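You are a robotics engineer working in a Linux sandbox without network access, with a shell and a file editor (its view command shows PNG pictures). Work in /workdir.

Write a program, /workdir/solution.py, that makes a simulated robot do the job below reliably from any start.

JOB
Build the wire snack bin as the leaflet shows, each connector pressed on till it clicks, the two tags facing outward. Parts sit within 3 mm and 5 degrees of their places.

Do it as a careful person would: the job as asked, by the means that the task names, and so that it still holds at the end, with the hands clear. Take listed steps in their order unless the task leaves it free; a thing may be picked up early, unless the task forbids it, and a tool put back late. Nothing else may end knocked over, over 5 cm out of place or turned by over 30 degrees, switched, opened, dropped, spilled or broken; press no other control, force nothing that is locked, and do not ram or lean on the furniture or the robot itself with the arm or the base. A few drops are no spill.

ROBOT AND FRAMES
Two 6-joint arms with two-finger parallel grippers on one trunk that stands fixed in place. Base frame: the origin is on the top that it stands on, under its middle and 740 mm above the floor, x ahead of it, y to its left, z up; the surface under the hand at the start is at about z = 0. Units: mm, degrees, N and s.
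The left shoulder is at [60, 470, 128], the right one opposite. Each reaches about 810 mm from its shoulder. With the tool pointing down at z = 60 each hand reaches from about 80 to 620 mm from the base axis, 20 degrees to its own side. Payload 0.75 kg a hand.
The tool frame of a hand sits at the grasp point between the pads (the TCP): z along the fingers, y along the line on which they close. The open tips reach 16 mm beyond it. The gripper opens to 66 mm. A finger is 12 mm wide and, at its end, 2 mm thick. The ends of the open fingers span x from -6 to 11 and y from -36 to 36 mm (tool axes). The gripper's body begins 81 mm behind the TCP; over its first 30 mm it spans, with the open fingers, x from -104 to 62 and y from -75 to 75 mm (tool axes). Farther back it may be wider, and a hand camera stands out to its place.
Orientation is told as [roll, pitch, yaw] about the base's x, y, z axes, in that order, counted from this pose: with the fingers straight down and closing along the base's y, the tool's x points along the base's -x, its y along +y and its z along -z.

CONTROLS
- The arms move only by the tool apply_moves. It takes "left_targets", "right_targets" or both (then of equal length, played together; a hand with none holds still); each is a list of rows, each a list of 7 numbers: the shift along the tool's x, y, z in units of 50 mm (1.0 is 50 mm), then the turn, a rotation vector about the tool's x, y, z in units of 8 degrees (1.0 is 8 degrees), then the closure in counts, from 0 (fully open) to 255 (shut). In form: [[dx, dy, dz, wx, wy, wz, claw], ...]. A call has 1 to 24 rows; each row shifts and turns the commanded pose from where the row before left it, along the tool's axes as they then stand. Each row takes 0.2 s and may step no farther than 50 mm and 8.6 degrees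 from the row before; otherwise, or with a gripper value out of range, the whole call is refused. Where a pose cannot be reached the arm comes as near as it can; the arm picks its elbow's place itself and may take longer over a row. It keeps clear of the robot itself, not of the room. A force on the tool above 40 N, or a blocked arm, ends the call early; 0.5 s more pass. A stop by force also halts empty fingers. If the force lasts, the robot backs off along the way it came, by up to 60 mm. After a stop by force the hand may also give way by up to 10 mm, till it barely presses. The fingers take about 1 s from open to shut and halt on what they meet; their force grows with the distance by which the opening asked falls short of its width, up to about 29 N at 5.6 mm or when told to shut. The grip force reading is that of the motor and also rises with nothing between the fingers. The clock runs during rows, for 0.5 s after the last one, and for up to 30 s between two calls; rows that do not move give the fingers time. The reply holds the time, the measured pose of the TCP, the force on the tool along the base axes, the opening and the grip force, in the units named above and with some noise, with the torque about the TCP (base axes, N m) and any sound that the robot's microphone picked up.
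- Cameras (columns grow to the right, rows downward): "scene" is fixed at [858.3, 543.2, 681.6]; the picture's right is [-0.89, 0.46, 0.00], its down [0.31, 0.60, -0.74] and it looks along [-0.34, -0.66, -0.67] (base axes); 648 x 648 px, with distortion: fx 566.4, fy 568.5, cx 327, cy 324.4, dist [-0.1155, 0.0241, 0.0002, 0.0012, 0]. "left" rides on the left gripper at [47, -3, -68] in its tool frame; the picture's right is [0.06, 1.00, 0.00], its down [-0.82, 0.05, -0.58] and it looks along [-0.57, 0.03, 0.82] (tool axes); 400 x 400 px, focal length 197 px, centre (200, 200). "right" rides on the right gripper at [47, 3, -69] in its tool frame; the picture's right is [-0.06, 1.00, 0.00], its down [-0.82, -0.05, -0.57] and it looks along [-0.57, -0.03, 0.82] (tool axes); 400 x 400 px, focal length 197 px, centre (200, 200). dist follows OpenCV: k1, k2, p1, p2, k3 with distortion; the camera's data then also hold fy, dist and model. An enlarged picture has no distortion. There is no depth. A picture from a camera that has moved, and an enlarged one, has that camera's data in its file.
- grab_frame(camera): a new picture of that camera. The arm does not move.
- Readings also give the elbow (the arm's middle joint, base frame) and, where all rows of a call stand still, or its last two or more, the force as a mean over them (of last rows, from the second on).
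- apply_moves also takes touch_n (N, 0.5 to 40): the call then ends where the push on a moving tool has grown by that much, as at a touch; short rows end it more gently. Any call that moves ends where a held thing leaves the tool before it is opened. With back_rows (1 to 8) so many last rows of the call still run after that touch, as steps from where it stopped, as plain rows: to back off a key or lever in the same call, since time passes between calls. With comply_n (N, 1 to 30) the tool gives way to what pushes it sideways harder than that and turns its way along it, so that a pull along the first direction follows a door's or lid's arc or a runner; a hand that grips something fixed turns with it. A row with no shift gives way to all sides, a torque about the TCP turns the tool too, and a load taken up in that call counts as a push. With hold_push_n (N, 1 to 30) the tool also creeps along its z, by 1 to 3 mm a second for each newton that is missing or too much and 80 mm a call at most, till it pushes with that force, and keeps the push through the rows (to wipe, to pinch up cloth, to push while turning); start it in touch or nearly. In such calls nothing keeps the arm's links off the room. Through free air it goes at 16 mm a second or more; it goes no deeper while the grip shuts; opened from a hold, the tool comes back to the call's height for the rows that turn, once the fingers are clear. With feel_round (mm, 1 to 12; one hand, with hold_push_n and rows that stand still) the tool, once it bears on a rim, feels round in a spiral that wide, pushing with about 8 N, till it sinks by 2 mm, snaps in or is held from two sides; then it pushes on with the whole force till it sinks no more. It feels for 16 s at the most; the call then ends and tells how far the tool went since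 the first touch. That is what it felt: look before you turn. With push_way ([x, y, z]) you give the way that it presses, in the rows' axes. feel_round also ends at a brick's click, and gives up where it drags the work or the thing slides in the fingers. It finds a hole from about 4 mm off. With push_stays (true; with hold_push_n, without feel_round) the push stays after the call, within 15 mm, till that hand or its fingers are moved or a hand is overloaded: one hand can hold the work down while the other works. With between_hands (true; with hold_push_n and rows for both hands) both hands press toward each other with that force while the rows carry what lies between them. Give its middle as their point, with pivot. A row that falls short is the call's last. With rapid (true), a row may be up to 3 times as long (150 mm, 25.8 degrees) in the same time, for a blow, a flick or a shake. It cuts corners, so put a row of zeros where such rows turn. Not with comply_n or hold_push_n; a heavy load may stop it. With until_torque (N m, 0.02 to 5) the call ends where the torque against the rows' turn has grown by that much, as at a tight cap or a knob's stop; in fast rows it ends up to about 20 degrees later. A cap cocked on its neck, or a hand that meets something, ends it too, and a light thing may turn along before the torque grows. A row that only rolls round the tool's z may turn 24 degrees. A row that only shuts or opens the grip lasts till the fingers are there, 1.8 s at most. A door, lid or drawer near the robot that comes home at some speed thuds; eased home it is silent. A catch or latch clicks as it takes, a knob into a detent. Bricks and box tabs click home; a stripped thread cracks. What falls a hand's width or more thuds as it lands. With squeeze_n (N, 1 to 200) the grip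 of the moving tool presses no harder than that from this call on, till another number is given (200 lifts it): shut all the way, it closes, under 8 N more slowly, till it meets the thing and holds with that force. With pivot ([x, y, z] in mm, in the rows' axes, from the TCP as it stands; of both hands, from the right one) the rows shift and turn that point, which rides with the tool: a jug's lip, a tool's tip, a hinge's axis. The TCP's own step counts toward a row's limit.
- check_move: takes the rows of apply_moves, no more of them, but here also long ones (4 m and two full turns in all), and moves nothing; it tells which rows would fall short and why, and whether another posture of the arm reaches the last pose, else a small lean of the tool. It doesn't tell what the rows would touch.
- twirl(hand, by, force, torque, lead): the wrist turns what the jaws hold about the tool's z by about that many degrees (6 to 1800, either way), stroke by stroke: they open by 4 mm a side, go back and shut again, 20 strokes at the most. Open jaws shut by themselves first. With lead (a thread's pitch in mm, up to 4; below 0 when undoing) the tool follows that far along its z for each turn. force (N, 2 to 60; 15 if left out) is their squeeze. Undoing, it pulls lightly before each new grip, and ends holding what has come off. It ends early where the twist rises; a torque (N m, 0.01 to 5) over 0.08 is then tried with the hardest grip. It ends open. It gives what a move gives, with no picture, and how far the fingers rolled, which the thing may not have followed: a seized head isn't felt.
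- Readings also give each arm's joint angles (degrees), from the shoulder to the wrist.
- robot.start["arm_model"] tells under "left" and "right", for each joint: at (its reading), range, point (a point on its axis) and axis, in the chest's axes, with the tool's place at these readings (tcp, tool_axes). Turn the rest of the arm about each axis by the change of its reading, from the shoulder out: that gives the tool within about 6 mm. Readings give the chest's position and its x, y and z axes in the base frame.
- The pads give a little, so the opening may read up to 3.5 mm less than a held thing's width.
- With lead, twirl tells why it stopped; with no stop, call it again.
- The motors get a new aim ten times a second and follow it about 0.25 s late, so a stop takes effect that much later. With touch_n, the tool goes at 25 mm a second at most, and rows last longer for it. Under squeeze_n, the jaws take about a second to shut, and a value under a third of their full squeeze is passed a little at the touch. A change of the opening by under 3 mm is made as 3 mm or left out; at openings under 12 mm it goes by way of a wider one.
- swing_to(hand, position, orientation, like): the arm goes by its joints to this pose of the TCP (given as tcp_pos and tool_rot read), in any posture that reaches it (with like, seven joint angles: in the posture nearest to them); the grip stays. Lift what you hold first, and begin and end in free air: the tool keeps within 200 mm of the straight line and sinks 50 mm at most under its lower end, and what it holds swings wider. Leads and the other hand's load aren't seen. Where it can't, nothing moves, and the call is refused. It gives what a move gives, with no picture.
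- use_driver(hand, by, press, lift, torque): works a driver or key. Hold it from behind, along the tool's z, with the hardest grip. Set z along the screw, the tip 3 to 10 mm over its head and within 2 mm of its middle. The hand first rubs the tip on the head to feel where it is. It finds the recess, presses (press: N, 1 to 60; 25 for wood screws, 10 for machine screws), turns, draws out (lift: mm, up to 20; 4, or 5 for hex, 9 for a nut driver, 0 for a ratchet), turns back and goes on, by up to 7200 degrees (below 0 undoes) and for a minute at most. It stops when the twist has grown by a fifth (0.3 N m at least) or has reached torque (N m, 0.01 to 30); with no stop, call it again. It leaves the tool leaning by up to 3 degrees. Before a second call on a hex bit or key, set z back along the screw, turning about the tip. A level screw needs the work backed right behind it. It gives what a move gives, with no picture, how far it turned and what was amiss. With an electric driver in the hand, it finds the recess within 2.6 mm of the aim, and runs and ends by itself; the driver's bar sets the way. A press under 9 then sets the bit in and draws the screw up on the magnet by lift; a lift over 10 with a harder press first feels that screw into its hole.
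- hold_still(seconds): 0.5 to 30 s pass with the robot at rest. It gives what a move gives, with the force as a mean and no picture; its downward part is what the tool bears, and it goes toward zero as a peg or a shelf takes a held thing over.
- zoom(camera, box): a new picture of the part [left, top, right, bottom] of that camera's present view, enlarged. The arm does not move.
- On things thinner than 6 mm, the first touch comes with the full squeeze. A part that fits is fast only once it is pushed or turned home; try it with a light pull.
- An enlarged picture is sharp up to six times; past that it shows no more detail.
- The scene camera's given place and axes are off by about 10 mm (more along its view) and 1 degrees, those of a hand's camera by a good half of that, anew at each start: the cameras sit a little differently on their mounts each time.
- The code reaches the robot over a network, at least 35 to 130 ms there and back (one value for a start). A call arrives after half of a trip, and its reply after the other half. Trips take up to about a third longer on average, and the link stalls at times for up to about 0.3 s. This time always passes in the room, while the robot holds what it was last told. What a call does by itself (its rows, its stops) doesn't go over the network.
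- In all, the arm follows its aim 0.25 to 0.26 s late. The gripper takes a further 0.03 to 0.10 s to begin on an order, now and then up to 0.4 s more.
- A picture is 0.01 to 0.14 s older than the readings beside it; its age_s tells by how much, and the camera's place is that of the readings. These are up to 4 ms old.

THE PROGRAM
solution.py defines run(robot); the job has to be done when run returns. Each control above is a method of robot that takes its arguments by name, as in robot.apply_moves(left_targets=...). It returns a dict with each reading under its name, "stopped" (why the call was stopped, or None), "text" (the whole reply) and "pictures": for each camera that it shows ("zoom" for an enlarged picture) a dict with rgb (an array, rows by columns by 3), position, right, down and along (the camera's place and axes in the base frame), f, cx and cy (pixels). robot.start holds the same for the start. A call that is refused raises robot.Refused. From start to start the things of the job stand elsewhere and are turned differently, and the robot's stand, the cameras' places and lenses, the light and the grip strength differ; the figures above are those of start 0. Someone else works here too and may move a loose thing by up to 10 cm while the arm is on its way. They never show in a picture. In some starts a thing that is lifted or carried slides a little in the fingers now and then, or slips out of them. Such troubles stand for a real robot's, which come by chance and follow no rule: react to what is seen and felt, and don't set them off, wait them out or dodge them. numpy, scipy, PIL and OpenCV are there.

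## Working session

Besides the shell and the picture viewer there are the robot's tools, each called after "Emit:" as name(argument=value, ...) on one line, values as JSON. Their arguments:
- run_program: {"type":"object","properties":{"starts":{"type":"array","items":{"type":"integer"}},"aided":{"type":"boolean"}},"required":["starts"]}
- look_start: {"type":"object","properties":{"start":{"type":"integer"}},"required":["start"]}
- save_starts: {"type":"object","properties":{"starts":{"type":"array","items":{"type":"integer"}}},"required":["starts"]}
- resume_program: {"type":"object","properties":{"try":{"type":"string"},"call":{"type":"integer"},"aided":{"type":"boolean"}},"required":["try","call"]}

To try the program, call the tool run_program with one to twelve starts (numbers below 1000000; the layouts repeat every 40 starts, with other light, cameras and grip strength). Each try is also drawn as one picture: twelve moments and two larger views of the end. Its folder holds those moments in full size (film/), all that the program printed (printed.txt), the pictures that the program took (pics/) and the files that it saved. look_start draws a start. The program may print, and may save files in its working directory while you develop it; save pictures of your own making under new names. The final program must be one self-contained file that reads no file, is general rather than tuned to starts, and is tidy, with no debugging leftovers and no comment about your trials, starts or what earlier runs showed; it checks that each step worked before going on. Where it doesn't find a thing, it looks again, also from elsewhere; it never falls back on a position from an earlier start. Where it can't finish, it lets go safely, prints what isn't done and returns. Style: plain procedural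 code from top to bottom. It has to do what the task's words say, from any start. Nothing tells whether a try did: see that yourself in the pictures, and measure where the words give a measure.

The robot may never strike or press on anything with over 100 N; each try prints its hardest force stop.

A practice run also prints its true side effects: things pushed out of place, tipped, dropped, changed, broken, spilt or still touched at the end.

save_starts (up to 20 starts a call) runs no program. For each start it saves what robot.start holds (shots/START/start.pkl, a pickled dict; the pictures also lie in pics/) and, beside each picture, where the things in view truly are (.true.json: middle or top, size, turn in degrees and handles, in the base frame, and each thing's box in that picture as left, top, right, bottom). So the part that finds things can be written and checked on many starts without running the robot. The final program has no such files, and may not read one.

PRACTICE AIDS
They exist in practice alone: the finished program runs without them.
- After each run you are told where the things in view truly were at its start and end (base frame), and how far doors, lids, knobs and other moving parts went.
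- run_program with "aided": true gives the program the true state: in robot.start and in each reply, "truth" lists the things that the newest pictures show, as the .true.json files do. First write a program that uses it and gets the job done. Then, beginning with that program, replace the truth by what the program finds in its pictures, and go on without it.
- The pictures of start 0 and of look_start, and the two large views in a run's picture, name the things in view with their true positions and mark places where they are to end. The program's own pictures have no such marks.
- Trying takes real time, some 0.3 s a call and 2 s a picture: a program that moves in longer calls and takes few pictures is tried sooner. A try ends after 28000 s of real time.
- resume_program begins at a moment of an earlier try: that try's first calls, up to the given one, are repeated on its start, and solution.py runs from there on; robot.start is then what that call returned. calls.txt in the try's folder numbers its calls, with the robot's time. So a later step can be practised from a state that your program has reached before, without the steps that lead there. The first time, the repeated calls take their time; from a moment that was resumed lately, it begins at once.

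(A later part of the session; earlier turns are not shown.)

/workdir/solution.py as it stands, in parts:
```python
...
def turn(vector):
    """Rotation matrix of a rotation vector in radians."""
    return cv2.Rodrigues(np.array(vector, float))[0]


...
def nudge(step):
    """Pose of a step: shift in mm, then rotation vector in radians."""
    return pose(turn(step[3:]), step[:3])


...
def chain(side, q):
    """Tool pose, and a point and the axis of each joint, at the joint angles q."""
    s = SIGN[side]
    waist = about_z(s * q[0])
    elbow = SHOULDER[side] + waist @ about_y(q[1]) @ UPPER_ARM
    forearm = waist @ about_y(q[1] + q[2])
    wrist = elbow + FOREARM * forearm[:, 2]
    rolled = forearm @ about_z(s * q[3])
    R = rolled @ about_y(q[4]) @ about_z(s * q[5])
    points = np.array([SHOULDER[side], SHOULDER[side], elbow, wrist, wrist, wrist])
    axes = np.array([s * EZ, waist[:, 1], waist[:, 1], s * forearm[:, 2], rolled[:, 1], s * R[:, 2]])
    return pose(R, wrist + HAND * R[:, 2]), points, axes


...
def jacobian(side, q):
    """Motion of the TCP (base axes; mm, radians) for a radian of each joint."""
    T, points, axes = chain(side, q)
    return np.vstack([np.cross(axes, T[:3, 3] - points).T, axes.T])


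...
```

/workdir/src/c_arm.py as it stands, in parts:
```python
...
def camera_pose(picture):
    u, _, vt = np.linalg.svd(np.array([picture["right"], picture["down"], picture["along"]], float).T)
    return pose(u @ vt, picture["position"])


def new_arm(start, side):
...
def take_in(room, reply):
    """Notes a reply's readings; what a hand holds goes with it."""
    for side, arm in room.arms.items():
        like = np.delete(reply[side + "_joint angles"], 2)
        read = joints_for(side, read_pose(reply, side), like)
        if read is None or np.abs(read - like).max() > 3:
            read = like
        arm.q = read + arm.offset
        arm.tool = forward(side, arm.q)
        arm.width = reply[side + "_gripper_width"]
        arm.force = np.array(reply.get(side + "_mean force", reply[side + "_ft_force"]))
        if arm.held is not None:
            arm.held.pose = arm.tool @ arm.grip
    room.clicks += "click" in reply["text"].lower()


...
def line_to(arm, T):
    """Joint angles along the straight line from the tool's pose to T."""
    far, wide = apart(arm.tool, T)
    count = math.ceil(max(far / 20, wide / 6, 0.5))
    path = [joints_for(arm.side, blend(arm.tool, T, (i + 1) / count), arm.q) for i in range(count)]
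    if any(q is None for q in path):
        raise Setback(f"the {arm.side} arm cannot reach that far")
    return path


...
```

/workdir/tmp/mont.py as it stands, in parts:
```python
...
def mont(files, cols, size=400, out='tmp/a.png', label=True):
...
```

```bash
cd /workdir; cp src/a_geom.py exp/a_geom_old.py; cat > src/a_geom.py <<'EOF'
"""Builds the wire snack bin: seven grids into the floor, six connectors on top, two tags on the front.

Lengths are in mm, angles in degrees, poses are 4 x 4 matrices in the base frame.
"""
import itertools
import math
from types import SimpleNamespace

import cv2
import numpy as np
from scipy.optimize import least_squares
from scipy.spatial.transform import Rotation

# ------------------------------------------------------------------ poses

EX, EY, EZ = np.eye(3)
ORIGIN = np.zeros(3)
TOOL_DOWN = np.diag([-1.0, 1.0, -1.0])
TO_RADIANS = np.array([1, 1, 1, math.pi / 180, math.pi / 180, math.pi / 180])


def length(v):
    return np.linalg.norm(v, axis=-1)


def unit(v):
    v = np.asarray(v, float)
    return v / np.maximum(length(v), 1e-9)[..., None]


def about(axis, degrees):
    """Rotation about axis 0, 1 or 2; several angles give several matrices."""
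    angle = np.radians(degrees)
    R = np.zeros(np.shape(angle) + (3, 3))
    i, j = (axis + 1) % 3, (axis + 2) % 3
    R[..., axis, axis] = 1
    R[..., i, i] = R[..., j, j] = np.cos(angle)
    R[..., j, i] = np.sin(angle)
    R[..., i, j] = -R[..., j, i]
    return R


def turn(vector):
    """Rotation matrix of a rotation vector in radians."""
    return cv2.Rodrigues(np.array(vector, float))[0]


def turn_vector(R):
    return Rotation.from_matrix(R).as_rotvec()


def pose(R=np.eye(3), p=ORIGIN):
    T = np.zeros(np.broadcast_shapes(np.shape(R)[:-2], np.shape(p)[:-1]) + (4, 4))
    T[..., :3, :3], T[..., :3, 3], T[..., 3, 3] = R, p, 1
    return T


def shift(x=0.0, y=0.0, z=0.0):
    return pose(p=(x, y, z))


def spin(axis, degrees):
    return pose(about(axis, degrees))


def inverse(T):
    R = np.swapaxes(T[..., :3, :3], -1, -2)
    return pose(R, -(R @ T[..., :3, 3:])[..., 0])


def carry(T, points):
    """Points moved by a pose, or by each of several poses."""
    moved = np.asarray(points, float) @ np.swapaxes(T[..., :3, :3], -1, -2)
    return moved + (T[..., None, :3, 3] if np.ndim(points) > 1 else T[..., :3, 3])


def nudge(step):
    """Pose of a step: shift in mm, then rotation vector in radians."""
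    return pose(turn(step[3:]), step[:3])


def step_of(T):
    return np.concatenate([T[..., :3, 3], turn_vector(T[..., :3, :3])], axis=-1)


def apart(A, B):
    """Distance and angle between two poses."""
    step = step_of(inverse(A) @ B)
    return length(step[..., :3]), np.degrees(length(step[..., 3:]))


def blend(A, B, share):
    step = turn_vector(A[:3, :3].T @ B[:3, :3])
    return pose(A[:3, :3] @ turn(step * share), A[:3, 3] + share * (B[:3, 3] - A[:3, 3]))


def bearing(v):
    return np.degrees(np.arctan2(v[..., 1], v[..., 0]))


def tool_pose(p, heading, tilt):
    """Fingers at p, pointing down and by `tilt` toward `heading`."""
    return pose(about(2, heading) @ about(1, -np.asarray(tilt)) @ TOOL_DOWN, p)


def every(*values):
    """All combinations of the given values, one array for each."""
    return [axis.ravel() for axis in np.meshgrid(*values, indexing="ij")]


# ------------------------------------------------------------------ the arms' build

SIDES = ("left", "right")
SIGN = {"left": -1.0, "right": 1.0}
SHOULDER = {"left": np.array([60.0, 470.0, 128.2]), "right": np.array([60.0, -470.0, 128.2])}
UPPER_ARM = np.array([60.0, 0.0, 300.0])
FOREARM, HAND = 300.0, 199.7
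JOINT_LOW = np.array([-120.0, -70.0, 30.0, -130.0, 14.0, -168.0])
JOINT_HIGH = np.array([120.0, 65.0, 150.0, 130.0, 120.0, 168.0])


def chain(side, q):
    """Tool pose, and a point and the axis of each joint, at the joint angles q."""
    s = SIGN[side]
    waist = about(2, s * q[..., 0])
    elbow = SHOULDER[side] + waist @ about(1, q[..., 1]) @ UPPER_ARM
    forearm = waist @ about(1, q[..., 1] + q[..., 2])
    wrist = elbow + FOREARM * forearm[..., 2]
    rolled = forearm @ about(2, s * q[..., 3])
    R = rolled @ about(1, q[..., 4]) @ about(2, s * q[..., 5])
    shoulder = np.broadcast_to(SHOULDER[side], elbow.shape)
    points = np.stack([shoulder, shoulder, elbow, wrist, wrist, wrist], axis=-2)
    axes = np.stack([s * waist[..., 2], waist[..., 1], waist[..., 1], s * forearm[..., 2], rolled[..., 1],
                     s * R[..., 2]], axis=-2)
    return pose(R, wrist + HAND * R[..., 2]), points, axes


def forward(side, q):
    return chain(side, q)[0]


def jacobian(side, q):
    """Motion of the TCP (base axes; mm, radians) for a radian of each joint."""
    T, points, axes = chain(side, q)
    return np.vstack([np.cross(axes, T[:3, 3] - points).T, axes.T])


def joints_for(side, T, like=None):
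    """Joint angles for a tool pose, elbow up; NaN where it is too far."""
    s = SIGN[side]
    w = T[..., :3, 3] - HAND * T[..., :3, 2] - SHOULDER[side]
    upper = length(UPPER_ARM)
    cosine = (length(w) ** 2 - upper ** 2 - FOREARM ** 2) / (2 * upper * FOREARM)
    bend, kink = np.arccos(np.where(np.abs(cosine) > 1, np.nan, cosine)), math.atan2(UPPER_ARM[0], UPPER_ARM[2])
    lean = np.arctan2(length(w[..., :2]), w[..., 2]) - np.arctan2(FOREARM * np.sin(bend), upper + FOREARM * cosine)
    waist, shoulder, elbow = bearing(w), np.degrees(lean - kink), np.degrees(bend + kink)
    M = np.swapaxes(about(2, waist) @ about(1, shoulder + elbow), -1, -2) @ T[..., :3, :3]
    pitch = np.degrees(np.arccos(np.clip(M[..., 2, 2], -1, 1)))
    q = np.stack([s * waist, shoulder, elbow, s * bearing(M[..., 2]), pitch,
                  s * bearing(M[..., 2, :] * [-1, 1, 1])], axis=-1)
    if like is not None:
        q[..., 3::2] += 360 * np.round((like[3::2] - q[..., 3::2]) / 360)
    return q


def posture_cost(q):
    """Infinite beyond the joints' working range; high near its ends and with the arm stretched out."""
    room_left = np.minimum(q - JOINT_LOW, JOINT_HIGH - q)
    cost = (np.maximum(1 - room_left / [20, 20, 30, 40, 25, 25], 0) ** 2) @ [1, 1, 4, 1, 2, 1]
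    return np.where((room_left > 0).all(axis=-1), cost + np.abs(q[..., 5]) / 400, np.inf)


def finger_balls():
    """One finger as balls (x, y, z, radius), y counted from its pad."""
    balls = []
    for z in (14.5, 11, 7, 2, -4, -11, -19, -28, -39, -52, -67):
        back = 16 - z
        inner, outer = 0.096 * back, np.interp(back, (0, 46, 71), (2, 21, 26))
        radius = max((outer - inner) / 2, 1.4)
        low, high = -min(6 + 0.38 * back, 34) + radius, min(6 + 0.31 * back, 29) - radius
        count = math.ceil((high - low) / max(4.5, 1.3 * radius)) + 1
        balls += [(x, inner + radius, z, radius) for x in np.linspace(low, high, count)]
    return np.array(balls)


FINGER = finger_balls()
PALM = np.array([(x, y, -94, 15.5) for x in (-23, -3, 17) for y in np.linspace(-63, 63, 7)]
                + [(-10, 0, -125, 35), (-10, 0, -160, 35), (-95, 0, -122, 33), (-55, 0, -110, 20),
                   (50, 0, -88, 16), (36, 0, -100, 14)])


def hand_balls(opening):
    finger = FINGER + [0, opening / 2, 0, 0]
    return np.vstack([finger, finger * [1, -1, 1, 1], PALM])


def moved_balls(T, balls):
    centres = carry(T, balls[:, :3])
    return np.concatenate([centres, np.broadcast_to(balls[:, 3:], centres.shape[:-1] + (1,))], axis=-1)


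def arm_balls(side, q, hand):
    """The whole arm as balls: first those of `hand` (tool frame), then forearm and upper arm."""
    T, points, _ = chain(side, q)
    shoulder, elbow, wrist = points[..., 1:2, :], points[..., 2:3, :], points[..., 3:4, :]
    shares = np.linspace(0, 1, 7, endpoint=False)[:, None]
    links = np.concatenate([wrist + shares * (elbow - wrist), elbow + shares * (shoulder - elbow)], axis=-2)
    radii = np.broadcast_to(np.linspace(40, 54, 14)[:, None], links.shape[:-1] + (1,))
    return np.concatenate([moved_balls(T, hand), np.concatenate([links, radii], axis=-1)], axis=-2)
EOF
cat > src/b_parts.py <<'EOF'

# ------------------------------------------------------------------ the things on the table
# A shape has solids (to keep clear of), wires (dark lines: two ends and a radius), marks (points on
# wires and edges that pictures are matched to) and balls (its bulk while it is carried).

AT, ALONG, FACE_A, FACE_B, RADIUS, OUTLINE = slice(0, 3), slice(3, 6), slice(6, 9), slice(9, 12), 12, 13
BOARD_TOP = 9.0
FEET = [(x, y) for x in (-125.0, 0.0, 125.0) for y in (-62.5, 62.5)]


def solid(centre, half, is_round=False, opaque=True, R=np.eye(3)):
    return SimpleNamespace(pose=pose(R, centre), half=np.array(half, float), is_round=is_round, opaque=opaque)


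def moved_wires(T, wires):
    return np.hstack([carry(T, wires[:, :3]), carry(T, wires[:, 3:6]), wires[:, 6:]])


def moved_marks(T, marks):
    turned = (marks[:, 3:12].reshape(-1, 3) @ T[:3, :3].T).reshape(-1, 9)
    return np.hstack([carry(T, marks[:, AT]), turned, marks[:, 12:]])


def wire_marks(wires):
    shares = [(cell + part) / 5 for cell in range(5) for part in (0.33, 0.67)]
    return [[*(w[:3] + share * (w[3:6] - w[:3])), *unit(w[3:6] - w[:3]), *[0] * 6, w[6], 0]
            for w in wires for share in shares]


def box_marks(box, spacing, outline=False):
    marks = []
    for axis, a, b in itertools.product(range(3), (-1, 1), (-1, 1)):
        along, first, second = np.roll(np.eye(3), -axis, axis=0)
        count = math.ceil(2 * box.half[axis] / spacing)
        for share in (np.arange(count) + 0.5) * 2 / count - 1:
            point = box.pose[:3, 3] + box.half * (share * along + a * first + b * second)
            marks.append([*point, *along, *(a * first), *(b * second), 0, outline])
    return marks


def connector_marks():
    marks = []
    for angle in np.arange(0, 360, 7.5):
        out, around, _ = about(2, angle).T
        marks.append([*(17.7 * out + 9.7 * EZ), *around, *EZ, *out, 0, 0])
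        if 20 < angle % 90 < 70:
            marks.append([*(18 * out - 10 * EZ), *around, *-EZ, *out, 0, 0])
        marks += [[*(18 * out + z * EZ), *EZ, *about(2, angle - 3.75)[:, 0], *about(2, angle + 3.75)[:, 0], 0, 1]
                  for z in (-7, -3.5, 0, 3.5, 7)]
        if angle % 90 == 0:
            marks += [[*(17.85 * out + y * around + z * EZ), *EZ, *out, *out, 0, 0]
                      for y in (-2.3, 2.3) for z in (-4, -2, 0, 2, 3.5)]
            marks += [[*(18 * out + y * around + 5 * EZ), *around, *out, *out, 0, 0] for y in (-0.8, 0.8)]
    return marks


def shape(solids, wires=np.zeros((0, 7)), marks=(), balls=(), alike=(np.eye(4),)):
    """`alike` lists the turns that leave the shape as it is."""
    return SimpleNamespace(solids=solids, wires=wires, marks=np.array(wire_marks(wires) + list(marks), float),
                           balls=np.array(balls, float), alike=np.array(alike))


def make_shapes():
    lines = np.linspace(-56, 56, 6)
    grid = np.array([[*ends, 2 if abs(at) > 50 else 1] for at in lines
                     for ends in ((at, 0, -56, at, 0, 56), (-56, 0, at, 56, 0, at))], float)
    fine = np.linspace(-56, 56, 21)
    grid_balls = [(x, 0, z, 2) for i, x in enumerate(fine) for k, z in enumerate(fine)
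                  if i % 20 == 0 or k % 20 == 0 or i % 4 == k % 4 == 0]
    floor = np.vstack([moved_wires(pose(about(0, 90), (x, 0, 2)), grid) for x in (-62.5, 62.5)])
    leaning = pose(about(1, -30.5), (0, 0, 1))
    panels = np.array([(0, y, low, 0, y, low + 130, 0.4) for y in np.linspace(-202, 202, 5) for low in (7, 137)]
                      + [(0, y, z, 0, y + 202, z, 0.4) for y in (-202, 0) for z in (7, 137, 267)], float)
    board = solid((0, 0, BOARD_TOP / 2), (128, 88.5, BOARD_TOP / 2))
    fins = [solid((-98, y, 27.5), (2, 26.5, 18.5)) for y in (-45, 45)]
    rack = solid((0, 0, BOARD_TOP / 2), (139.5, 75, BOARD_TOP / 2))
    tag = [solid((0, 0, 15.5), (22, 5.5, 5.5)), solid((0, -4, -5.5), (22, 1.5, 15.5)), solid((0, 4, 2), (22, 1.5, 8))]
    tag_balls = [(x, y, z, 1.5) for x in np.linspace(-20.5, 20.5, 7)
                 for y, low in ((-4, -19.5), (4, -4.5)) for z in np.linspace(low, 19.5, 6)]
    rim = [(*about(2, angle)[:2, 0] * 15, z, 3) for angle in range(0, 360, 20) for z in (-7, 0, 7)]
    return {
        "grid": shape([solid(ORIGIN, (58, 2, 58), opaque=False)], grid, balls=grid_balls,
                      alike=[spin(1, a) @ spin(2, b) for a in (0, 90, 180, 270) for b in (0, 180)]),
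        "floor": shape([solid((0, 0, 2), (121, 58, 2), opaque=False)]
                       + [solid((x, y, 10), (18, 18, 10), is_round=True) for x, y in FEET], floor,
                       balls=[(x, y, 19, 18) for x in np.linspace(-125, 125, 11) for y in (-62.5, -21, 21, 62.5)]),
        "connector": shape([solid(ORIGIN, (18, 18, 10), is_round=True)], marks=connector_marks(),
                           balls=rim + [(0, 0, 0, 10)], alike=spin(2, (0, 90, 180, 270))),
        "tag": shape(tag, marks=[mark for box in tag for mark in box_marks(box, 4, True)], balls=tag_balls),
        "rack": shape([rack] + [solid((0, y, 19), (135, 7, 10)) for y in (-56, 56)], marks=box_marks(rack, 25)),
        "board": shape([board] + fins, marks=box_marks(board, 16) + box_marks(fins[0], 14) + box_marks(fins[1], 14)),
        "leaflet": shape([solid(carry(leaning, (-25, 0, 148)), (25, 211, 150), R=leaning[:3, :3]),
                          solid((-135, 0, 55), (60, 211, 55))], moved_wires(leaning, panels)),
    }


SHAPES = make_shapes()
RACK_SLOTS = [pose(about(2, 90), (37.0 * place, 0, 67)) for place in range(-3, 4)]

# The places of the parts in the floor's frame, in the leaflet's order; the front is toward -y.
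GRID_SEATS = ([shift(x, 62.5, 63) for x in (-62.5, 62.5)] + [pose(about(2, 90), (x, 0, 63)) for x in (0, -125, 125)]
              + [shift(x, -62.5, 63) for x in (-62.5, 62.5)])
CONNECTOR_SEATS = [shift(x, y, 116) for x, y in FEET]
TAG_SEATS = {"sweet": shift(-62.5, -62.5, 111), "salty": shift(62.5, -62.5, 111)}


def new_thing(kind, T, word=None, base=None):
    """`base` is the thing that it is fitted to and moves with, `word` is what a tag says."""
    return SimpleNamespace(kind=kind, shape=SHAPES[kind], pose=T, word=word, base=base, seat=None)


def move_thing(room, thing, T):
    change = T @ inverse(thing.pose)
    for part in room.things:
        if part.base is thing:
            part.pose = change @ part.pose
    thing.pose = T


def others(room, *things):
    return [thing for thing in room.things if all(thing is not left_out for left_out in things)]


def solids_of(things, opaque_only=False):
    """The things' solids as arrays: inverse poses, half sizes, roundness."""
    listed = [(thing.pose @ s.pose, s.half, s.is_round) for thing in things for s in thing.shape.solids
              if s.opaque or not opaque_only] + [(shift(z=-50), (2000, 2000, 50 - 3 * opaque_only), False)]
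    poses, halves, is_round = map(np.array, zip(*listed))
    return inverse(poses), halves, is_round


def distance_to(solids, points):
    """Distance of each point from the nearest solid; the table is one of them."""
    inverses, halves, is_round = solids
    flat = points.reshape(-1, 3)
    local = np.abs(carry(inverses, flat))
    local[is_round, :, 0], local[is_round, :, 1] = length(local[is_round, :, :2]), 0
    beyond = local - halves[:, None]
    inside = np.minimum(np.maximum(np.maximum(beyond[..., 0], beyond[..., 1]), beyond[..., 2]), 0)
    beyond = np.maximum(beyond, 0)
    return (np.sqrt(np.einsum("spk,spk->sp", beyond, beyond)) + inside).min(axis=0).reshape(points.shape[:-1])
EOF
cat > src/d_see.py <<'EOF'

# ------------------------------------------------------------------ pictures

TURNS = 12  # directions in which lines are looked for
RESTING = (15, 15, 0.6, 0.2, 0.2, 8)  # doubt (mm, degrees) about the pose of a thing that stands on the table
LOOSE = (15, 15, 15, 15, 15, 15)


def new_view(room, camera, picture):
    """A picture with its camera's true pose, and the robot as it stood in it."""
    rgb = cv2.GaussianBlur(picture["rgb"].astype(np.float32), (0, 0), 0.7)
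    told = camera_pose(picture)
    if camera == "scene":
        T = told @ room.scene_error
    else:
        T = room.arms[camera].tool @ room.arms[camera].mount
    robot = np.vstack([arm_balls(side, arm.q, hand_balls(arm.width)) for side, arm in room.arms.items()])
    robot = robot[length(robot[:, :3] - T[:3, 3]) > robot[:, 3] + 8]
    return SimpleNamespace(camera=camera, rgb=rgb, logs=np.log(rgb + 12), gray=np.log(rgb.mean(axis=2) + 12),
                           pose=T, f=picture["f"], centre=np.array([picture["cx"], picture["cy"]]) - 0.5,
                           size=len(rgb), robot=robot, white=room.white[camera], maps={})


def project(view, points):
    """Pixels of base-frame points, and how many pixels a mm spans there."""
    local = carry(inverse(view.pose), points)
    scale = view.f / np.maximum(local[..., 2], 1.0)
    return view.centre + local[..., :2] * scale[..., None], scale


def sample(image, pixels):
    return cv2.remap(image, pixels.astype(np.float32), None, cv2.INTER_LINEAR, borderMode=cv2.BORDER_REPLICATE)


def in_sight(eye, points, solids, balls):
    """Which of the points no solid and no ball hides from the eye."""
    inverses, halves, is_round = solids
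    halves = halves[:, None] - 0.6
    start = carry(inverses, eye)[:, None]
    ray = carry(inverses, points) - start + 1e-7
    near, far = (-np.sign(ray) * halves - start) / ray, (np.sign(ray) * halves - start) / ray
    a, b = (ray[..., :2] ** 2).sum(-1), (ray[..., :2] * start[..., :2]).sum(-1)
    root = np.sqrt(np.maximum(b * b - a * ((start[..., :2] ** 2).sum(-1) - halves[..., 0] ** 2), 0))
    near[is_round, :, :2], far[is_round, :, :2] = ((-b - root) / a)[is_round, :, None], ((-b + root) / a)[is_round, :, None]
    far_off = length(points - eye)
    blocked = (np.maximum(near.max(-1), 0) < np.minimum(far.min(-1), 1 - 1.5 / far_off) - 1e-6).any(axis=0)
    to_ball = balls[:, :3] - eye
    ahead = np.clip(to_ball @ unit(points - eye).T, 0, None)
    aside = (to_ball ** 2).sum(-1)[:, None] - ahead ** 2
    return ~blocked & ~((aside < (balls[:, 3:] + 1.5) ** 2) & (ahead < far_off)).any(axis=0)


def facing(eye, marks):
    """Which marks face the eye; marks of an outline count only where they are one."""
    toward = unit(eye - marks[:, AT])
    a, b = (marks[:, FACE_A] * toward).sum(1), (marks[:, FACE_B] * toward).sum(1)
    flat = (marks[:, FACE_A] == marks[:, FACE_B]).all(axis=1)
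    edge = np.where(marks[:, OUTLINE] > 0, a * b < 0, np.maximum(a, b) > np.where(flat, 0.3, 0.05))
    return (edge | (marks[:, RADIUS] > 0)) & (np.abs((marks[:, ALONG] * toward).sum(1)) < 0.95)


def visible(view, marks, solids):
    pixels, _ = project(view, marks[:, AT])
    eye = view.pose[:3, 3]
    shown = facing(eye, marks) & (pixels > 4).all(axis=1) & (pixels < view.size - 5).all(axis=1)
    shown &= (marks[:, AT] - eye) @ view.pose[:3, 2] > 25
    if shown.any():
        shown[shown] = in_sight(eye, marks[shown, AT], solids, view.robot)
    return shown


def unmistakable(view, marks, wires, reach):
    """Which marks have no other wire within the reach of the search."""
    wires = wires[(carry(inverse(view.pose), wires[:, :6].reshape(-1, 3))[:, 2] > 20).reshape(-1, 2).all(axis=1)]
    pixels, scale = project(view, marks[:, AT])
    along = unit(project(view, marks[:, AT] + marks[:, ALONG])[0] - pixels)
    (first, first_scale), (last, last_scale) = project(view, wires[:, :3]), project(view, wires[:, 3:6])
    way = unit(last - first)
    ahead = pixels @ way.T - (first * way).sum(1)
    aside = np.abs(pixels @ (way[:, ::-1] * [1, -1]).T - (first * way[:, ::-1] * [1, -1]).sum(1))
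    gap = np.hypot(aside, ahead - np.clip(ahead, 0, length(last - first)))
    gap -= wires[:, 6] * (first_scale + last_scale) / 2 + 1
    needed = np.where(np.abs(along @ way.T) > 0.8, ((marks[:, RADIUS] + 0.6 * reach) * scale)[:, None], 0.5)
    return (gap < needed).sum(axis=1) <= (marks[:, RADIUS] > 0)


def tint(view, word):
    """How much each pixel has the colour of that tag; above 0.5 it is the tag's."""
    if word not in view.maps:
        red, green, blue = np.moveaxis(view.rgb / view.white, 2, 0)
        if word == "sweet":
            strength = (red + blue - 2 * green) / (0.3 + 0.7 * red) / 0.4
        else:
            strength = 0.5 + ((green - blue) / (0.6 + 0.4 * green) - 0.25) / 0.16
        view.maps[word] = np.clip(strength, 0, 1).astype(np.float32)
    return view.maps[word]


def measure(view, marks, reach, word):
    """Looks across each mark for its wire or edge. Gives the pixels found, the directions across and which count."""
    pixels, scale = project(view, marks[:, AT])
    along = unit(project(view, marks[:, AT] + marks[:, ALONG])[0] - pixels)
    across = along[:, ::-1] * [1, -1]
    outward = project(view, marks[:, AT] + marks[:, FACE_A] + marks[:, FACE_B])[0] - pixels
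    across *= np.where((across * outward).sum(1) < 0, -1, 1)[:, None]
    shares = np.linspace(-1, 1, 25)
    span = np.maximum(reach * scale, 1.5)[:, None]
    gap = np.maximum(np.maximum(0.2 * scale, 0.8)[:, None], span / 12)

    def rise(image, offset):
        line = pixels[:, None] + across[:, None] * (span * shares + offset)[..., None]
        beside, step = (along * np.maximum(0.6 * scale, 1)[:, None])[:, None], (across * gap)[:, None]
        return sum(sample(image, line + k * beside + step) - sample(image, line + k * beside - step)
                   for k in (-1, 0, 1)) / 3

    if word:
        strength = np.maximum(-rise(tint(view, word), 0), 0) / 3
    else:
        half = np.maximum(marks[:, RADIUS] * scale, 1.0)[:, None]
        dark = np.sqrt(np.maximum(-rise(view.gray, -half), 0) * np.maximum(rise(view.gray, half), 0))
        strength = np.where(marks[:, RADIUS, None] > 0, dark, length(rise(view.logs, 0)) / 1.7)
    best = np.argmax(np.sqrt(strength) * np.exp(-0.4 * shares ** 2), axis=1)
    rows, peak = np.arange(len(best)), np.clip(best, 1, len(shares) - 2)
    for _ in range(3):
        peak = np.clip(peak + np.argmax([strength[rows, peak + k] for k in (-1, 0, 1)], axis=0) - 1, 1, len(shares) - 2)
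    before, top, after = (strength[rows, peak + k] for k in (-1, 0, 1))
    fraction = np.clip(0.5 * (before - after) / np.minimum(before - 2 * top + after, -1e-9), -1, 1)
    found = pixels + across * span * (shares[peak] + fraction / 12)[:, None]
    return found, across, (top > 0.045) & (top >= before) & (top >= after)


def marks_of(room, thing, apart_from=()):
    """The marks of a thing and of the grids fitted to it, in its own frame."""
    parts = [part for part in others(room, *apart_from) if part.base is thing and part.kind == "grid"]
    return np.vstack([thing.shape.marks] + [moved_marks(inverse(thing.pose) @ part.pose, part.shape.marks)
                                            for part in parts])


def observe(room, views, things, marks, reach):
    """What each view shows of each thing's marks."""
    scene = others(room, *things) + list(things)
    solids = solids_of(scene, opaque_only=True)
    wires = np.vstack([moved_wires(thing.pose, thing.shape.wires) for thing in scene])
    sightings = []
    for (v, view), (t, thing) in itertools.product(enumerate(views), enumerate(things)):
        placed = moved_marks(thing.pose, marks[t])
        shown = visible(view, placed, solids)
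        if shown.any():
            shown[shown] = unmistakable(view, placed[shown], wires, reach)
        if shown.any():
            found, across, counts = measure(view, placed[shown], reach, thing.word)
            sightings.append(SimpleNamespace(view=v, thing=t, points=marks[t][shown, AT], found=found,
                                             across=across, counts=counts))
    return sightings


def fit(room, views, things, doubts, reaches=(4, 2, 1), anchor=None):
    """Moves the things till their marks lie on what the views show. The camera `anchor` is taken as
    exact, the others may be slightly off. Gives for each thing how many marks show and which share fits."""
    marks = [marks_of(room, thing, things) for thing in things]
    views = [SimpleNamespace(**vars(view)) for view in views]
    stands = {}
    stand = [stands.setdefault(view.pose.tobytes(), (len(things) + len(stands), view))[0] for view in views]
    view_doubts = [(0.05,) * 3 + (0.01,) * 3 if anchor in (None, view.camera) and len(stands) == 1
                   else (0.25,) * 3 + (0.04,) * 3 if view.camera == anchor else (1.0,) * 3 + (0.1,) * 3
                   for _, view in stands.values()]
    stiffness = ((np.array(list(doubts) + view_doubts) * TO_RADIANS) ** -2).ravel()
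    first_poses = [thing.pose for thing in things] + [view.pose for _, view in stands.values()]
    steps = np.zeros((len(first_poses), 6))
    for reach in reaches:
        sightings = observe(room, views, things, marks, reach)
        for _ in range(4):
            H, b = np.diag(stiffness), -stiffness * steps.ravel()
            for seen in sightings:
                view, M = views[seen.view], inverse(views[seen.view].pose) @ things[seen.thing].pose
                local = carry(M, seen.points)
                scale = view.f / local[:, 2]
                error = ((seen.found - view.centre - local[:, :2] * scale[:, None]) * seen.across).sum(1)
                pull = np.c_[seen.across, -(seen.across * local[:, :2]).sum(1) / local[:, 2]] * scale[:, None]
                own = pull @ M[:3, :3]
                J = np.c_[own, np.cross(seen.points, own), -pull, -np.cross(local, pull)]
                weight = seen.counts / (1 + (error / np.maximum(0.45 * reach * scale, 0.6)) ** 2) ** 2
                weight /= np.maximum(0.4, 0.3 * scale) ** 2
                at = np.r_[6 * seen.thing + np.arange(6), 6 * stand[seen.view] + np.arange(6)]
                H[np.ix_(at, at)] += J.T @ (J * weight[:, None])
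                b[at] += J.T @ (weight * error)
                seen.fits = seen.counts & (np.abs(error) < np.maximum(0.55 * scale, 0.7))
            steps += np.linalg.solve(H, b).reshape(-1, 6)
            for t, thing in sorted(enumerate(things), key=lambda pair: pair[1].base is not None):
                move_thing(room, thing, first_poses[t] @ nudge(steps[t]))
            for v, view in enumerate(views):
                view.pose = first_poses[stand[v]] @ nudge(steps[stand[v]])
    fits = [np.concatenate([[]] + [seen.fits for seen in sightings if seen.thing == t]) for t in range(len(things))]
    return [(len(each), each.sum() / max(len(each), 1)) for each in fits]


# ------------------------------------------------------------------ searching a picture


def line_maps(view, wires, scale):
    """For each direction, how strongly a dark wire (or else an edge) runs through or near each pixel."""
    key = (wires, round(2 * math.log2(scale)))
    if key not in view.maps:
        blur = max((1.2 if wires else 0.7) * scale, 0.6)
        image = cv2.GaussianBlur(view.gray if wires else view.logs, (0, 0), blur)
        orders = ((2, 0), (1, 1), (0, 2)) if wires else ((1, 0), (0, 1))
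        slopes = [cv2.Sobel(image, cv2.CV_32F, *order) for order in orders]
        power = []
        for angle in np.arange(TURNS) * math.pi / TURNS:
            x, y = -math.sin(angle), math.cos(angle)
            if wires:
                power.append((x * x * slopes[0] + 2 * x * y * slopes[1] + y * y * slopes[2]) * (blur ** 2 + 1) / 0.5)
            else:
                power.append(np.sqrt(cv2.transform((x * slopes[0] + y * slopes[1]) ** 2, np.ones((1, 3))))
                             * math.hypot(blur, 1) / 1.6)
        maps = []
        for k in range(TURNS):
            lines = np.clip(power[k] - np.abs(power[k - TURNS // 2]), 0, 1)
            lines = cv2.GaussianBlur(lines, (0, 0), max(scale, 0.7))
            maps.append((lines - 0.7 * cv2.blur(lines, (int(20 * scale) | 1,) * 2)).astype(np.float16))
        view.maps[key] = np.array(maps)
    return view.maps[key]


def line_strength(view, maps, points, directions):
    pixels, _ = project(view, points)
    way = np.round(bearing(project(view, points + directions)[0] - pixels) * TURNS / 180).astype(int) % TURNS
    inside = ((pixels > 0) & (pixels < view.size - 1)).all(axis=-1)
    column, row = np.moveaxis(np.clip(np.round(pixels), 0, view.size - 1).astype(int), -1, 0)
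    return maps[way, row, column].astype(np.float32) * inside


def best_pose(room, views, thing, poses):
    """The one among nearby poses at which the thing's marks meet the most lines."""
    solids = solids_of(others(room, thing), opaque_only=True)
    total = np.zeros(len(poses))
    for view in views:
        marks = thing.shape.marks[visible(view, moved_marks(thing.pose, thing.shape.marks), solids)]
        if len(marks):
            maps = line_maps(view, bool(marks[0, RADIUS] > 0), project(view, thing.pose[:3, 3])[1])
            directions = marks[:, ALONG] @ np.swapaxes(poses[:, :3, :3], 1, 2)
            total += line_strength(view, maps, carry(poses, marks[:, AT]), directions).sum(axis=1)
    return poses[np.argmax(total)]


def sweep(view, marks, stances, middle, half, step, count=1, spacing=30):
    """Slides the marks, in each of the given stances, over a part of the table; gives the best poses."""
    cells = np.ceil(np.array(half) / step).astype(int)
    pad = math.ceil(length(marks[:, AT]).max() / step) + 1
    x, y = (middle[i] + step * np.arange(-cells[i] - pad, cells[i] + pad + 1) for i in range(2))
    table = np.stack([*np.meshgrid(x, y, indexing="ij"), np.zeros((len(x), len(y)))], axis=-1)
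    scale = project(view, np.array([middle[0], middle[1], 0]))[1]
    layers, scores = {}, []
    for stance in stances:
        placed = moved_marks(stance, marks)
        placed = placed[facing(view.pose[:3, 3] - [middle[0], middle[1], 0], placed)]
        heights = np.round(placed[:, 2] / step).astype(int)
        ways = np.round(placed[:, ALONG] * np.where(placed[:, ALONG] @ [1, 0.01, 3] < 0, -4, 4)[:, None]).astype(int)
        total = np.zeros(2 * cells + 1, np.float32)
        for (i, k), height, way, radius in zip(np.round(placed[:, :2] / step).astype(int) + pad, heights, ways,
                                               placed[:, RADIUS]):
            key = (bool(radius > 0), height, *way)
            if key not in layers:
                layers[key] = line_strength(view, line_maps(view, key[0], scale), table + height * step * EZ, way / 4)
            total += layers[key][i:i + total.shape[0], k:k + total.shape[1]]
        scores.append(total / max(len(placed), 1))
    scores, found = np.array(scores), []
    spots = table[pad:-pad, pad:-pad]
    for _ in range(count):
        stance, i, k = np.unravel_index(np.argmax(scores), scores.shape)
        found.append((float(scores[stance, i, k]), shift(*spots[i, k]) @ stances[stance]))
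        scores[:, length(spots - spots[i, k]) < spacing] = -1
    return found
EOF
python3 - <<'EOF'
import re
s=open('/workdir/src/c_arm.py').read()
s=s.replace("if read is None or np.abs(read - like).max() > 3:","if not np.abs(read - like).max() < 3:")
s=s.replace('room.clicks += "click" in reply["text"].lower()','room.clicks += any(sound in reply["text"].lower() for sound in ("snap", "click"))')
s=s.replace("if any(q is None for q in path):","if np.isnan(path).any():")
open('/workdir/src/c_arm.py','w').write(s)
EOF
cat > tmp/lib.py <<'EOF'
import pickle,sys,glob,json,time,os
sys.path.insert(0,'/workdir/tmp'); from mont import mont
for _f in sorted(glob.glob('/workdir/src/*.py')): exec(compile(open(_f).read(),_f,'exec'))
np.set_printoptions(precision=1,suppress=True,linewidth=160)
def brief(T): return np.round(np.r_[T[:3,3],Rotation.from_matrix(T[:3,:3]).as_euler('xyz',degrees=True)],1)
def log(*a): print(*a)
def load_pic(f):
    j=json.load(open(f[:-4]+'.json')); j['rgb']=cv2.imread(f)[:,:,::-1].copy(); return j
def load_run(run):
    L=pickle.load(open(run+'/log.pkl','rb'))
    files=sorted(glob.glob(run+'/pics/*.png'),key=lambda f:int(f.split('/')[-1].split('_')[0]))
    idx=[i for i,l in enumerate(L) if i and l[2]['pictures']]
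    return L,dict(zip(idx,files[len(files)-len(idx):]))
def fake_room(start):
    room=SimpleNamespace(robot=None,arms={s:new_arm(start,s) for s in SIDES},clicks=0,things=[],scene_error=np.eye(4),white={c:np.array([200.,200,200]) for c in('scene','left','right')})
    take_in(room,start); return room
def draw(room,view,things,k=1,all_marks=False):
    im=cv2.resize(np.clip(view.rgb[:,:,::-1],0,255).astype(np.uint8),None,fx=k,fy=k,interpolation=cv2.INTER_CUBIC)
    solids=solids_of(others(room,*things)+list(things),True)
    for t in things:
        m=moved_marks(t.pose,marks_of(room,t)); m=m[visible(view,m,solids)]
        for a,b in zip(project(view,m[:,AT]-m[:,ALONG])[0],project(view,m[:,AT]+m[:,ALONG])[0]):
            cv2.line(im,tuple((((a+.5)*k-.5)*16).astype(int)),tuple((((b+.5)*k-.5)*16).astype(int)),(0,255,0),1,cv2.LINE_AA,4)
    return im
EOF
cat > tmp/s0.py <<'EOF'
exec(open('tmp/lib.py').read())
ims=[]
for s in (2,8,9,10,11,17):
    L,F=load_run(f'runs/014_start{s}'); room=fake_room(L[0][2]); take_in(room,L[4][2]); tr=L[0][2]['truth']
    V=[new_view(room,'scene',load_pic(F[i])) for i in range(6,11)]; v=V[0]; t0=time.time()
    sc,T=sweep(v,SHAPES['floor'].marks[::2],spin(2,np.arange(0,180,2.)),(490,30),(190,300),2.5)[0]; fl=new_thing('floor',T); room.things.append(fl)
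    r=fit(room,[v,V[1]],[fl],[RESTING]); t=[t for t in tr if 'floor' in t['name']][0]; print(s,'floor',round(sc,2),r,brief(fl.pose),t['centre'],t['yaw'],round(time.time()-t0,1))
    rk=new_thing('rack',np.eye(4)); room.things+=[rk]+[new_thing('grid',S,base=rk) for S in RACK_SLOTS]; t0=time.time()
    m=marks_of(room,rk); m=m[(m[:,2]>70)&(m[:,RADIUS]>1.5)|(m[:,RADIUS]==0)&(m[:,2]>8)]
    sc,T=sweep(v,m,spin(2,np.arange(-45,45,2.)),(500,-240),(150,230),2.5)[0]; move_thing(room,rk,T)
    r=fit(room,[v,V[2]],[rk],[RESTING],(3,2,1)); t=[t for t in tr if 'wire grid' in t['name']][3]; print('   rack',round(sc,2),r,brief(rk.pose),t['centre'],t['yaw'],round(time.time()-t0,1)); t0=time.time()
    sc,T=sweep(v,SHAPES['leaflet'].marks,spin(2,np.arange(-40,40,1.5)),(300,30),(130,300),3)[0]; lf=new_thing('leaflet',T); room.things.append(lf)
    r=fit(room,[v,V[4]],[lf],[(15,15,5,1,2,5)],(6,3,1.5)); print('   leaf',round(sc,2),r,brief(lf.pose),round(time.time()-t0,1)); t0=time.time()
    m=SHAPES['board'].marks
    sc,T=sweep(v,m[m[:,2]>8],spin(2,np.arange(-45,45,2.)),(500,300),(150,230),2.5)[0]; bd=new_thing('board',T); room.things.append(bd)
    r=fit(room,[v,V[3]],[bd],[RESTING]); print('   board',round(sc,2),r,brief(bd.pose),round(time.time()-t0,1)); t0=time.time()
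    m=SHAPES['connector'].marks; m=m[(m[:,FACE_A]!=m[:,FACE_B]).any(1)]
    C=sweep(V[3],m,[shift(z=19)],bd.pose[:2,3],(200,200),1.5,9); print('   conn',[round(c[0],2) for c in C],round(time.time()-t0,1))
    cs=[new_thing('connector',c[1]) for c in C[:6]]; room.things+=cs
    ims.append(draw(room,v,[fl,rk,lf,bd]+cs))
mont(ims,3,520)
EOF
rm -f tmp/a.png; python3 tmp/s0.py
```

```text
2 floor 0.52 [(442, np.float64(1.0))] [485.8  30.5  -1.5   0.   -0.2 148.5] [492.0, 25.0, 10.0] 148.0 0.4
   rack 0.38 [(873, np.float64(0.9599083619702177))] [ 466.  -271.8   -3.6    0.3    0.1    9.8] [471.0, -277.0, 67.0] 99.0 0.5
   leaf 0.18 [(320, np.float64(0.69375))] [277.8 -14.4  -5.5  -0.2   0.   -1.4] 1.2
   board 0.33 [(270, np.float64(0.6))] [467.1 312.9   1.    0.4  -0.1   0.2] 0.4
   conn [0.52, 0.52, 0.48, 0.41, 0.39, 0.37, 0.3, 0.23, 0.19] 0.3
8 floor 0.42 [(448, np.float64(0.6540178571428571))] [573.5  97.3  -2.2  -0.6   0.1  89.2] [572.0, 91.0, 10.0] 90.0 0.3
   rack 0.3 [(830, np.float64(0.946987951807229))] [ 531.2 -215.2  -13.     0.6   -0.3   16. ] [533.0, -223.0, 67.0] 106.0 0.4
   leaf 0.17 [(280, np.float64(0.7035714285714286))] [302.4 142.  -15.9   0.7   0.1  14. ] 1.2
   board 0.28 [(224, np.float64(0.5669642857142857))] [523.2 363.9   1.    0.2  -0.5  -3. ] 0.3
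   conn [0.45, 0.44, 0.44, 0.4, 0.4, 0.37, 0.34, 0.31, 0.23] 0.3
9 floor 0.43 [(446, np.float64(0.9708520179372198))] [455.4   9.5   3.6  -0.    1.    6.9] [471.0, 11.0, 10.0] -173.0 0.3
   rack 0.38 [(878, np.float64(0.9362186788154897))] [ 458.1 -218.1    7.7   -0.1    0.5    9.8] [473.0, -216.0, 67.0] 100.0 0.4
   leaf 0.15 [(296, np.float64(0.6216216216216216))] [273.8 191.    3.8  -0.2   0.5  -4.2] 1.1
   board 0.25 [(268, np.float64(0.29850746268656714))] [459.2 309.5   0.9   0.    0.3   0.8] 0.3
   conn [0.52, 0.43, 0.39, 0.33, 0.28, 0.24, 0.24, 0.22, 0.18] 0.3
10 floor 0.45 [(446, np.float64(0.9125560538116592))] [534.4  90.6   6.1   0.    2.2  22.1] [537.0, 94.0, 10.0] 22.0 0.3
   rack 0.33 [(833, np.float64(0.6854741896758704))] [ 522.4 -171.8    0.1   -0.4    0.2   -3.4] [523.0, -169.0, 67.0] 87.0 0.4
   leaf 0.16 [(310, np.float64(0.5935483870967742))] [352.8 -42.7   5.3  -0.5   0.5   0.6] 1.1
   board 0.21 [(268, np.float64(0.3358208955223881))] [530.6 358.3   0.5   0.    0.4   0.2] 0.3
   conn [0.43, 0.42, 0.39, 0.37, 0.35, 0.27, 0.26, 0.22, 0.21] 0.3
11 floor 0.49 [(448, np.float64(0.9977678571428571))] [453.4  60.2   1.2  -0.3  -0.8 163.7] [469.0, 41.0, 10.0] -17.0 0.3
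   rack 0.46 [(611, np.float64(0.972176759410802))] [ 468.9 -197.6   -1.3    0.8    0.2   16.1] [483.0, -217.0, 67.0] 106.0 0.3
   leaf 0.2 [(320, np.float64(0.684375))] [253.6   9.1   0.4   0.6  -0.3  -3. ] 1.1
   board 0.26 [(270, np.float64(0.5))] [454.5 332.8   0.7   1.1  -0.1   0.1] 0.3
   conn [0.52, 0.5, 0.5, 0.48, 0.36, 0.26, 0.25, 0.23, 0.22] 0.3
17 floor 0.47 [(440, np.float64(0.7090909090909091))] [536.2  50.2  -2.   -1.1  -0.2  57.8] [499.0, 43.0, 10.0] -122.0 0.3
   rack 0.34 [(679, np.float64(0.8159057437407953))] [ 575.3 -240.1   -7.7    0.1   -1.3    0.1] [541.0, -250.0, 67.0] 90.0 0.4
   leaf 0.17 [(254, np.float64(0.7559055118110236))] [357.  222.1 -13.6  -0.4  -1.4  -4.6] 1.1
   board 0.38 [(270, np.float64(0.5925925925925926))] [563.5 363.   -0.1   0.1  -0.4  -0. ] 0.3
   conn [0.51, 0.44, 0.44, 0.43, 0.36, 0.36, 0.3, 0.2, 0.17] 0.3
```

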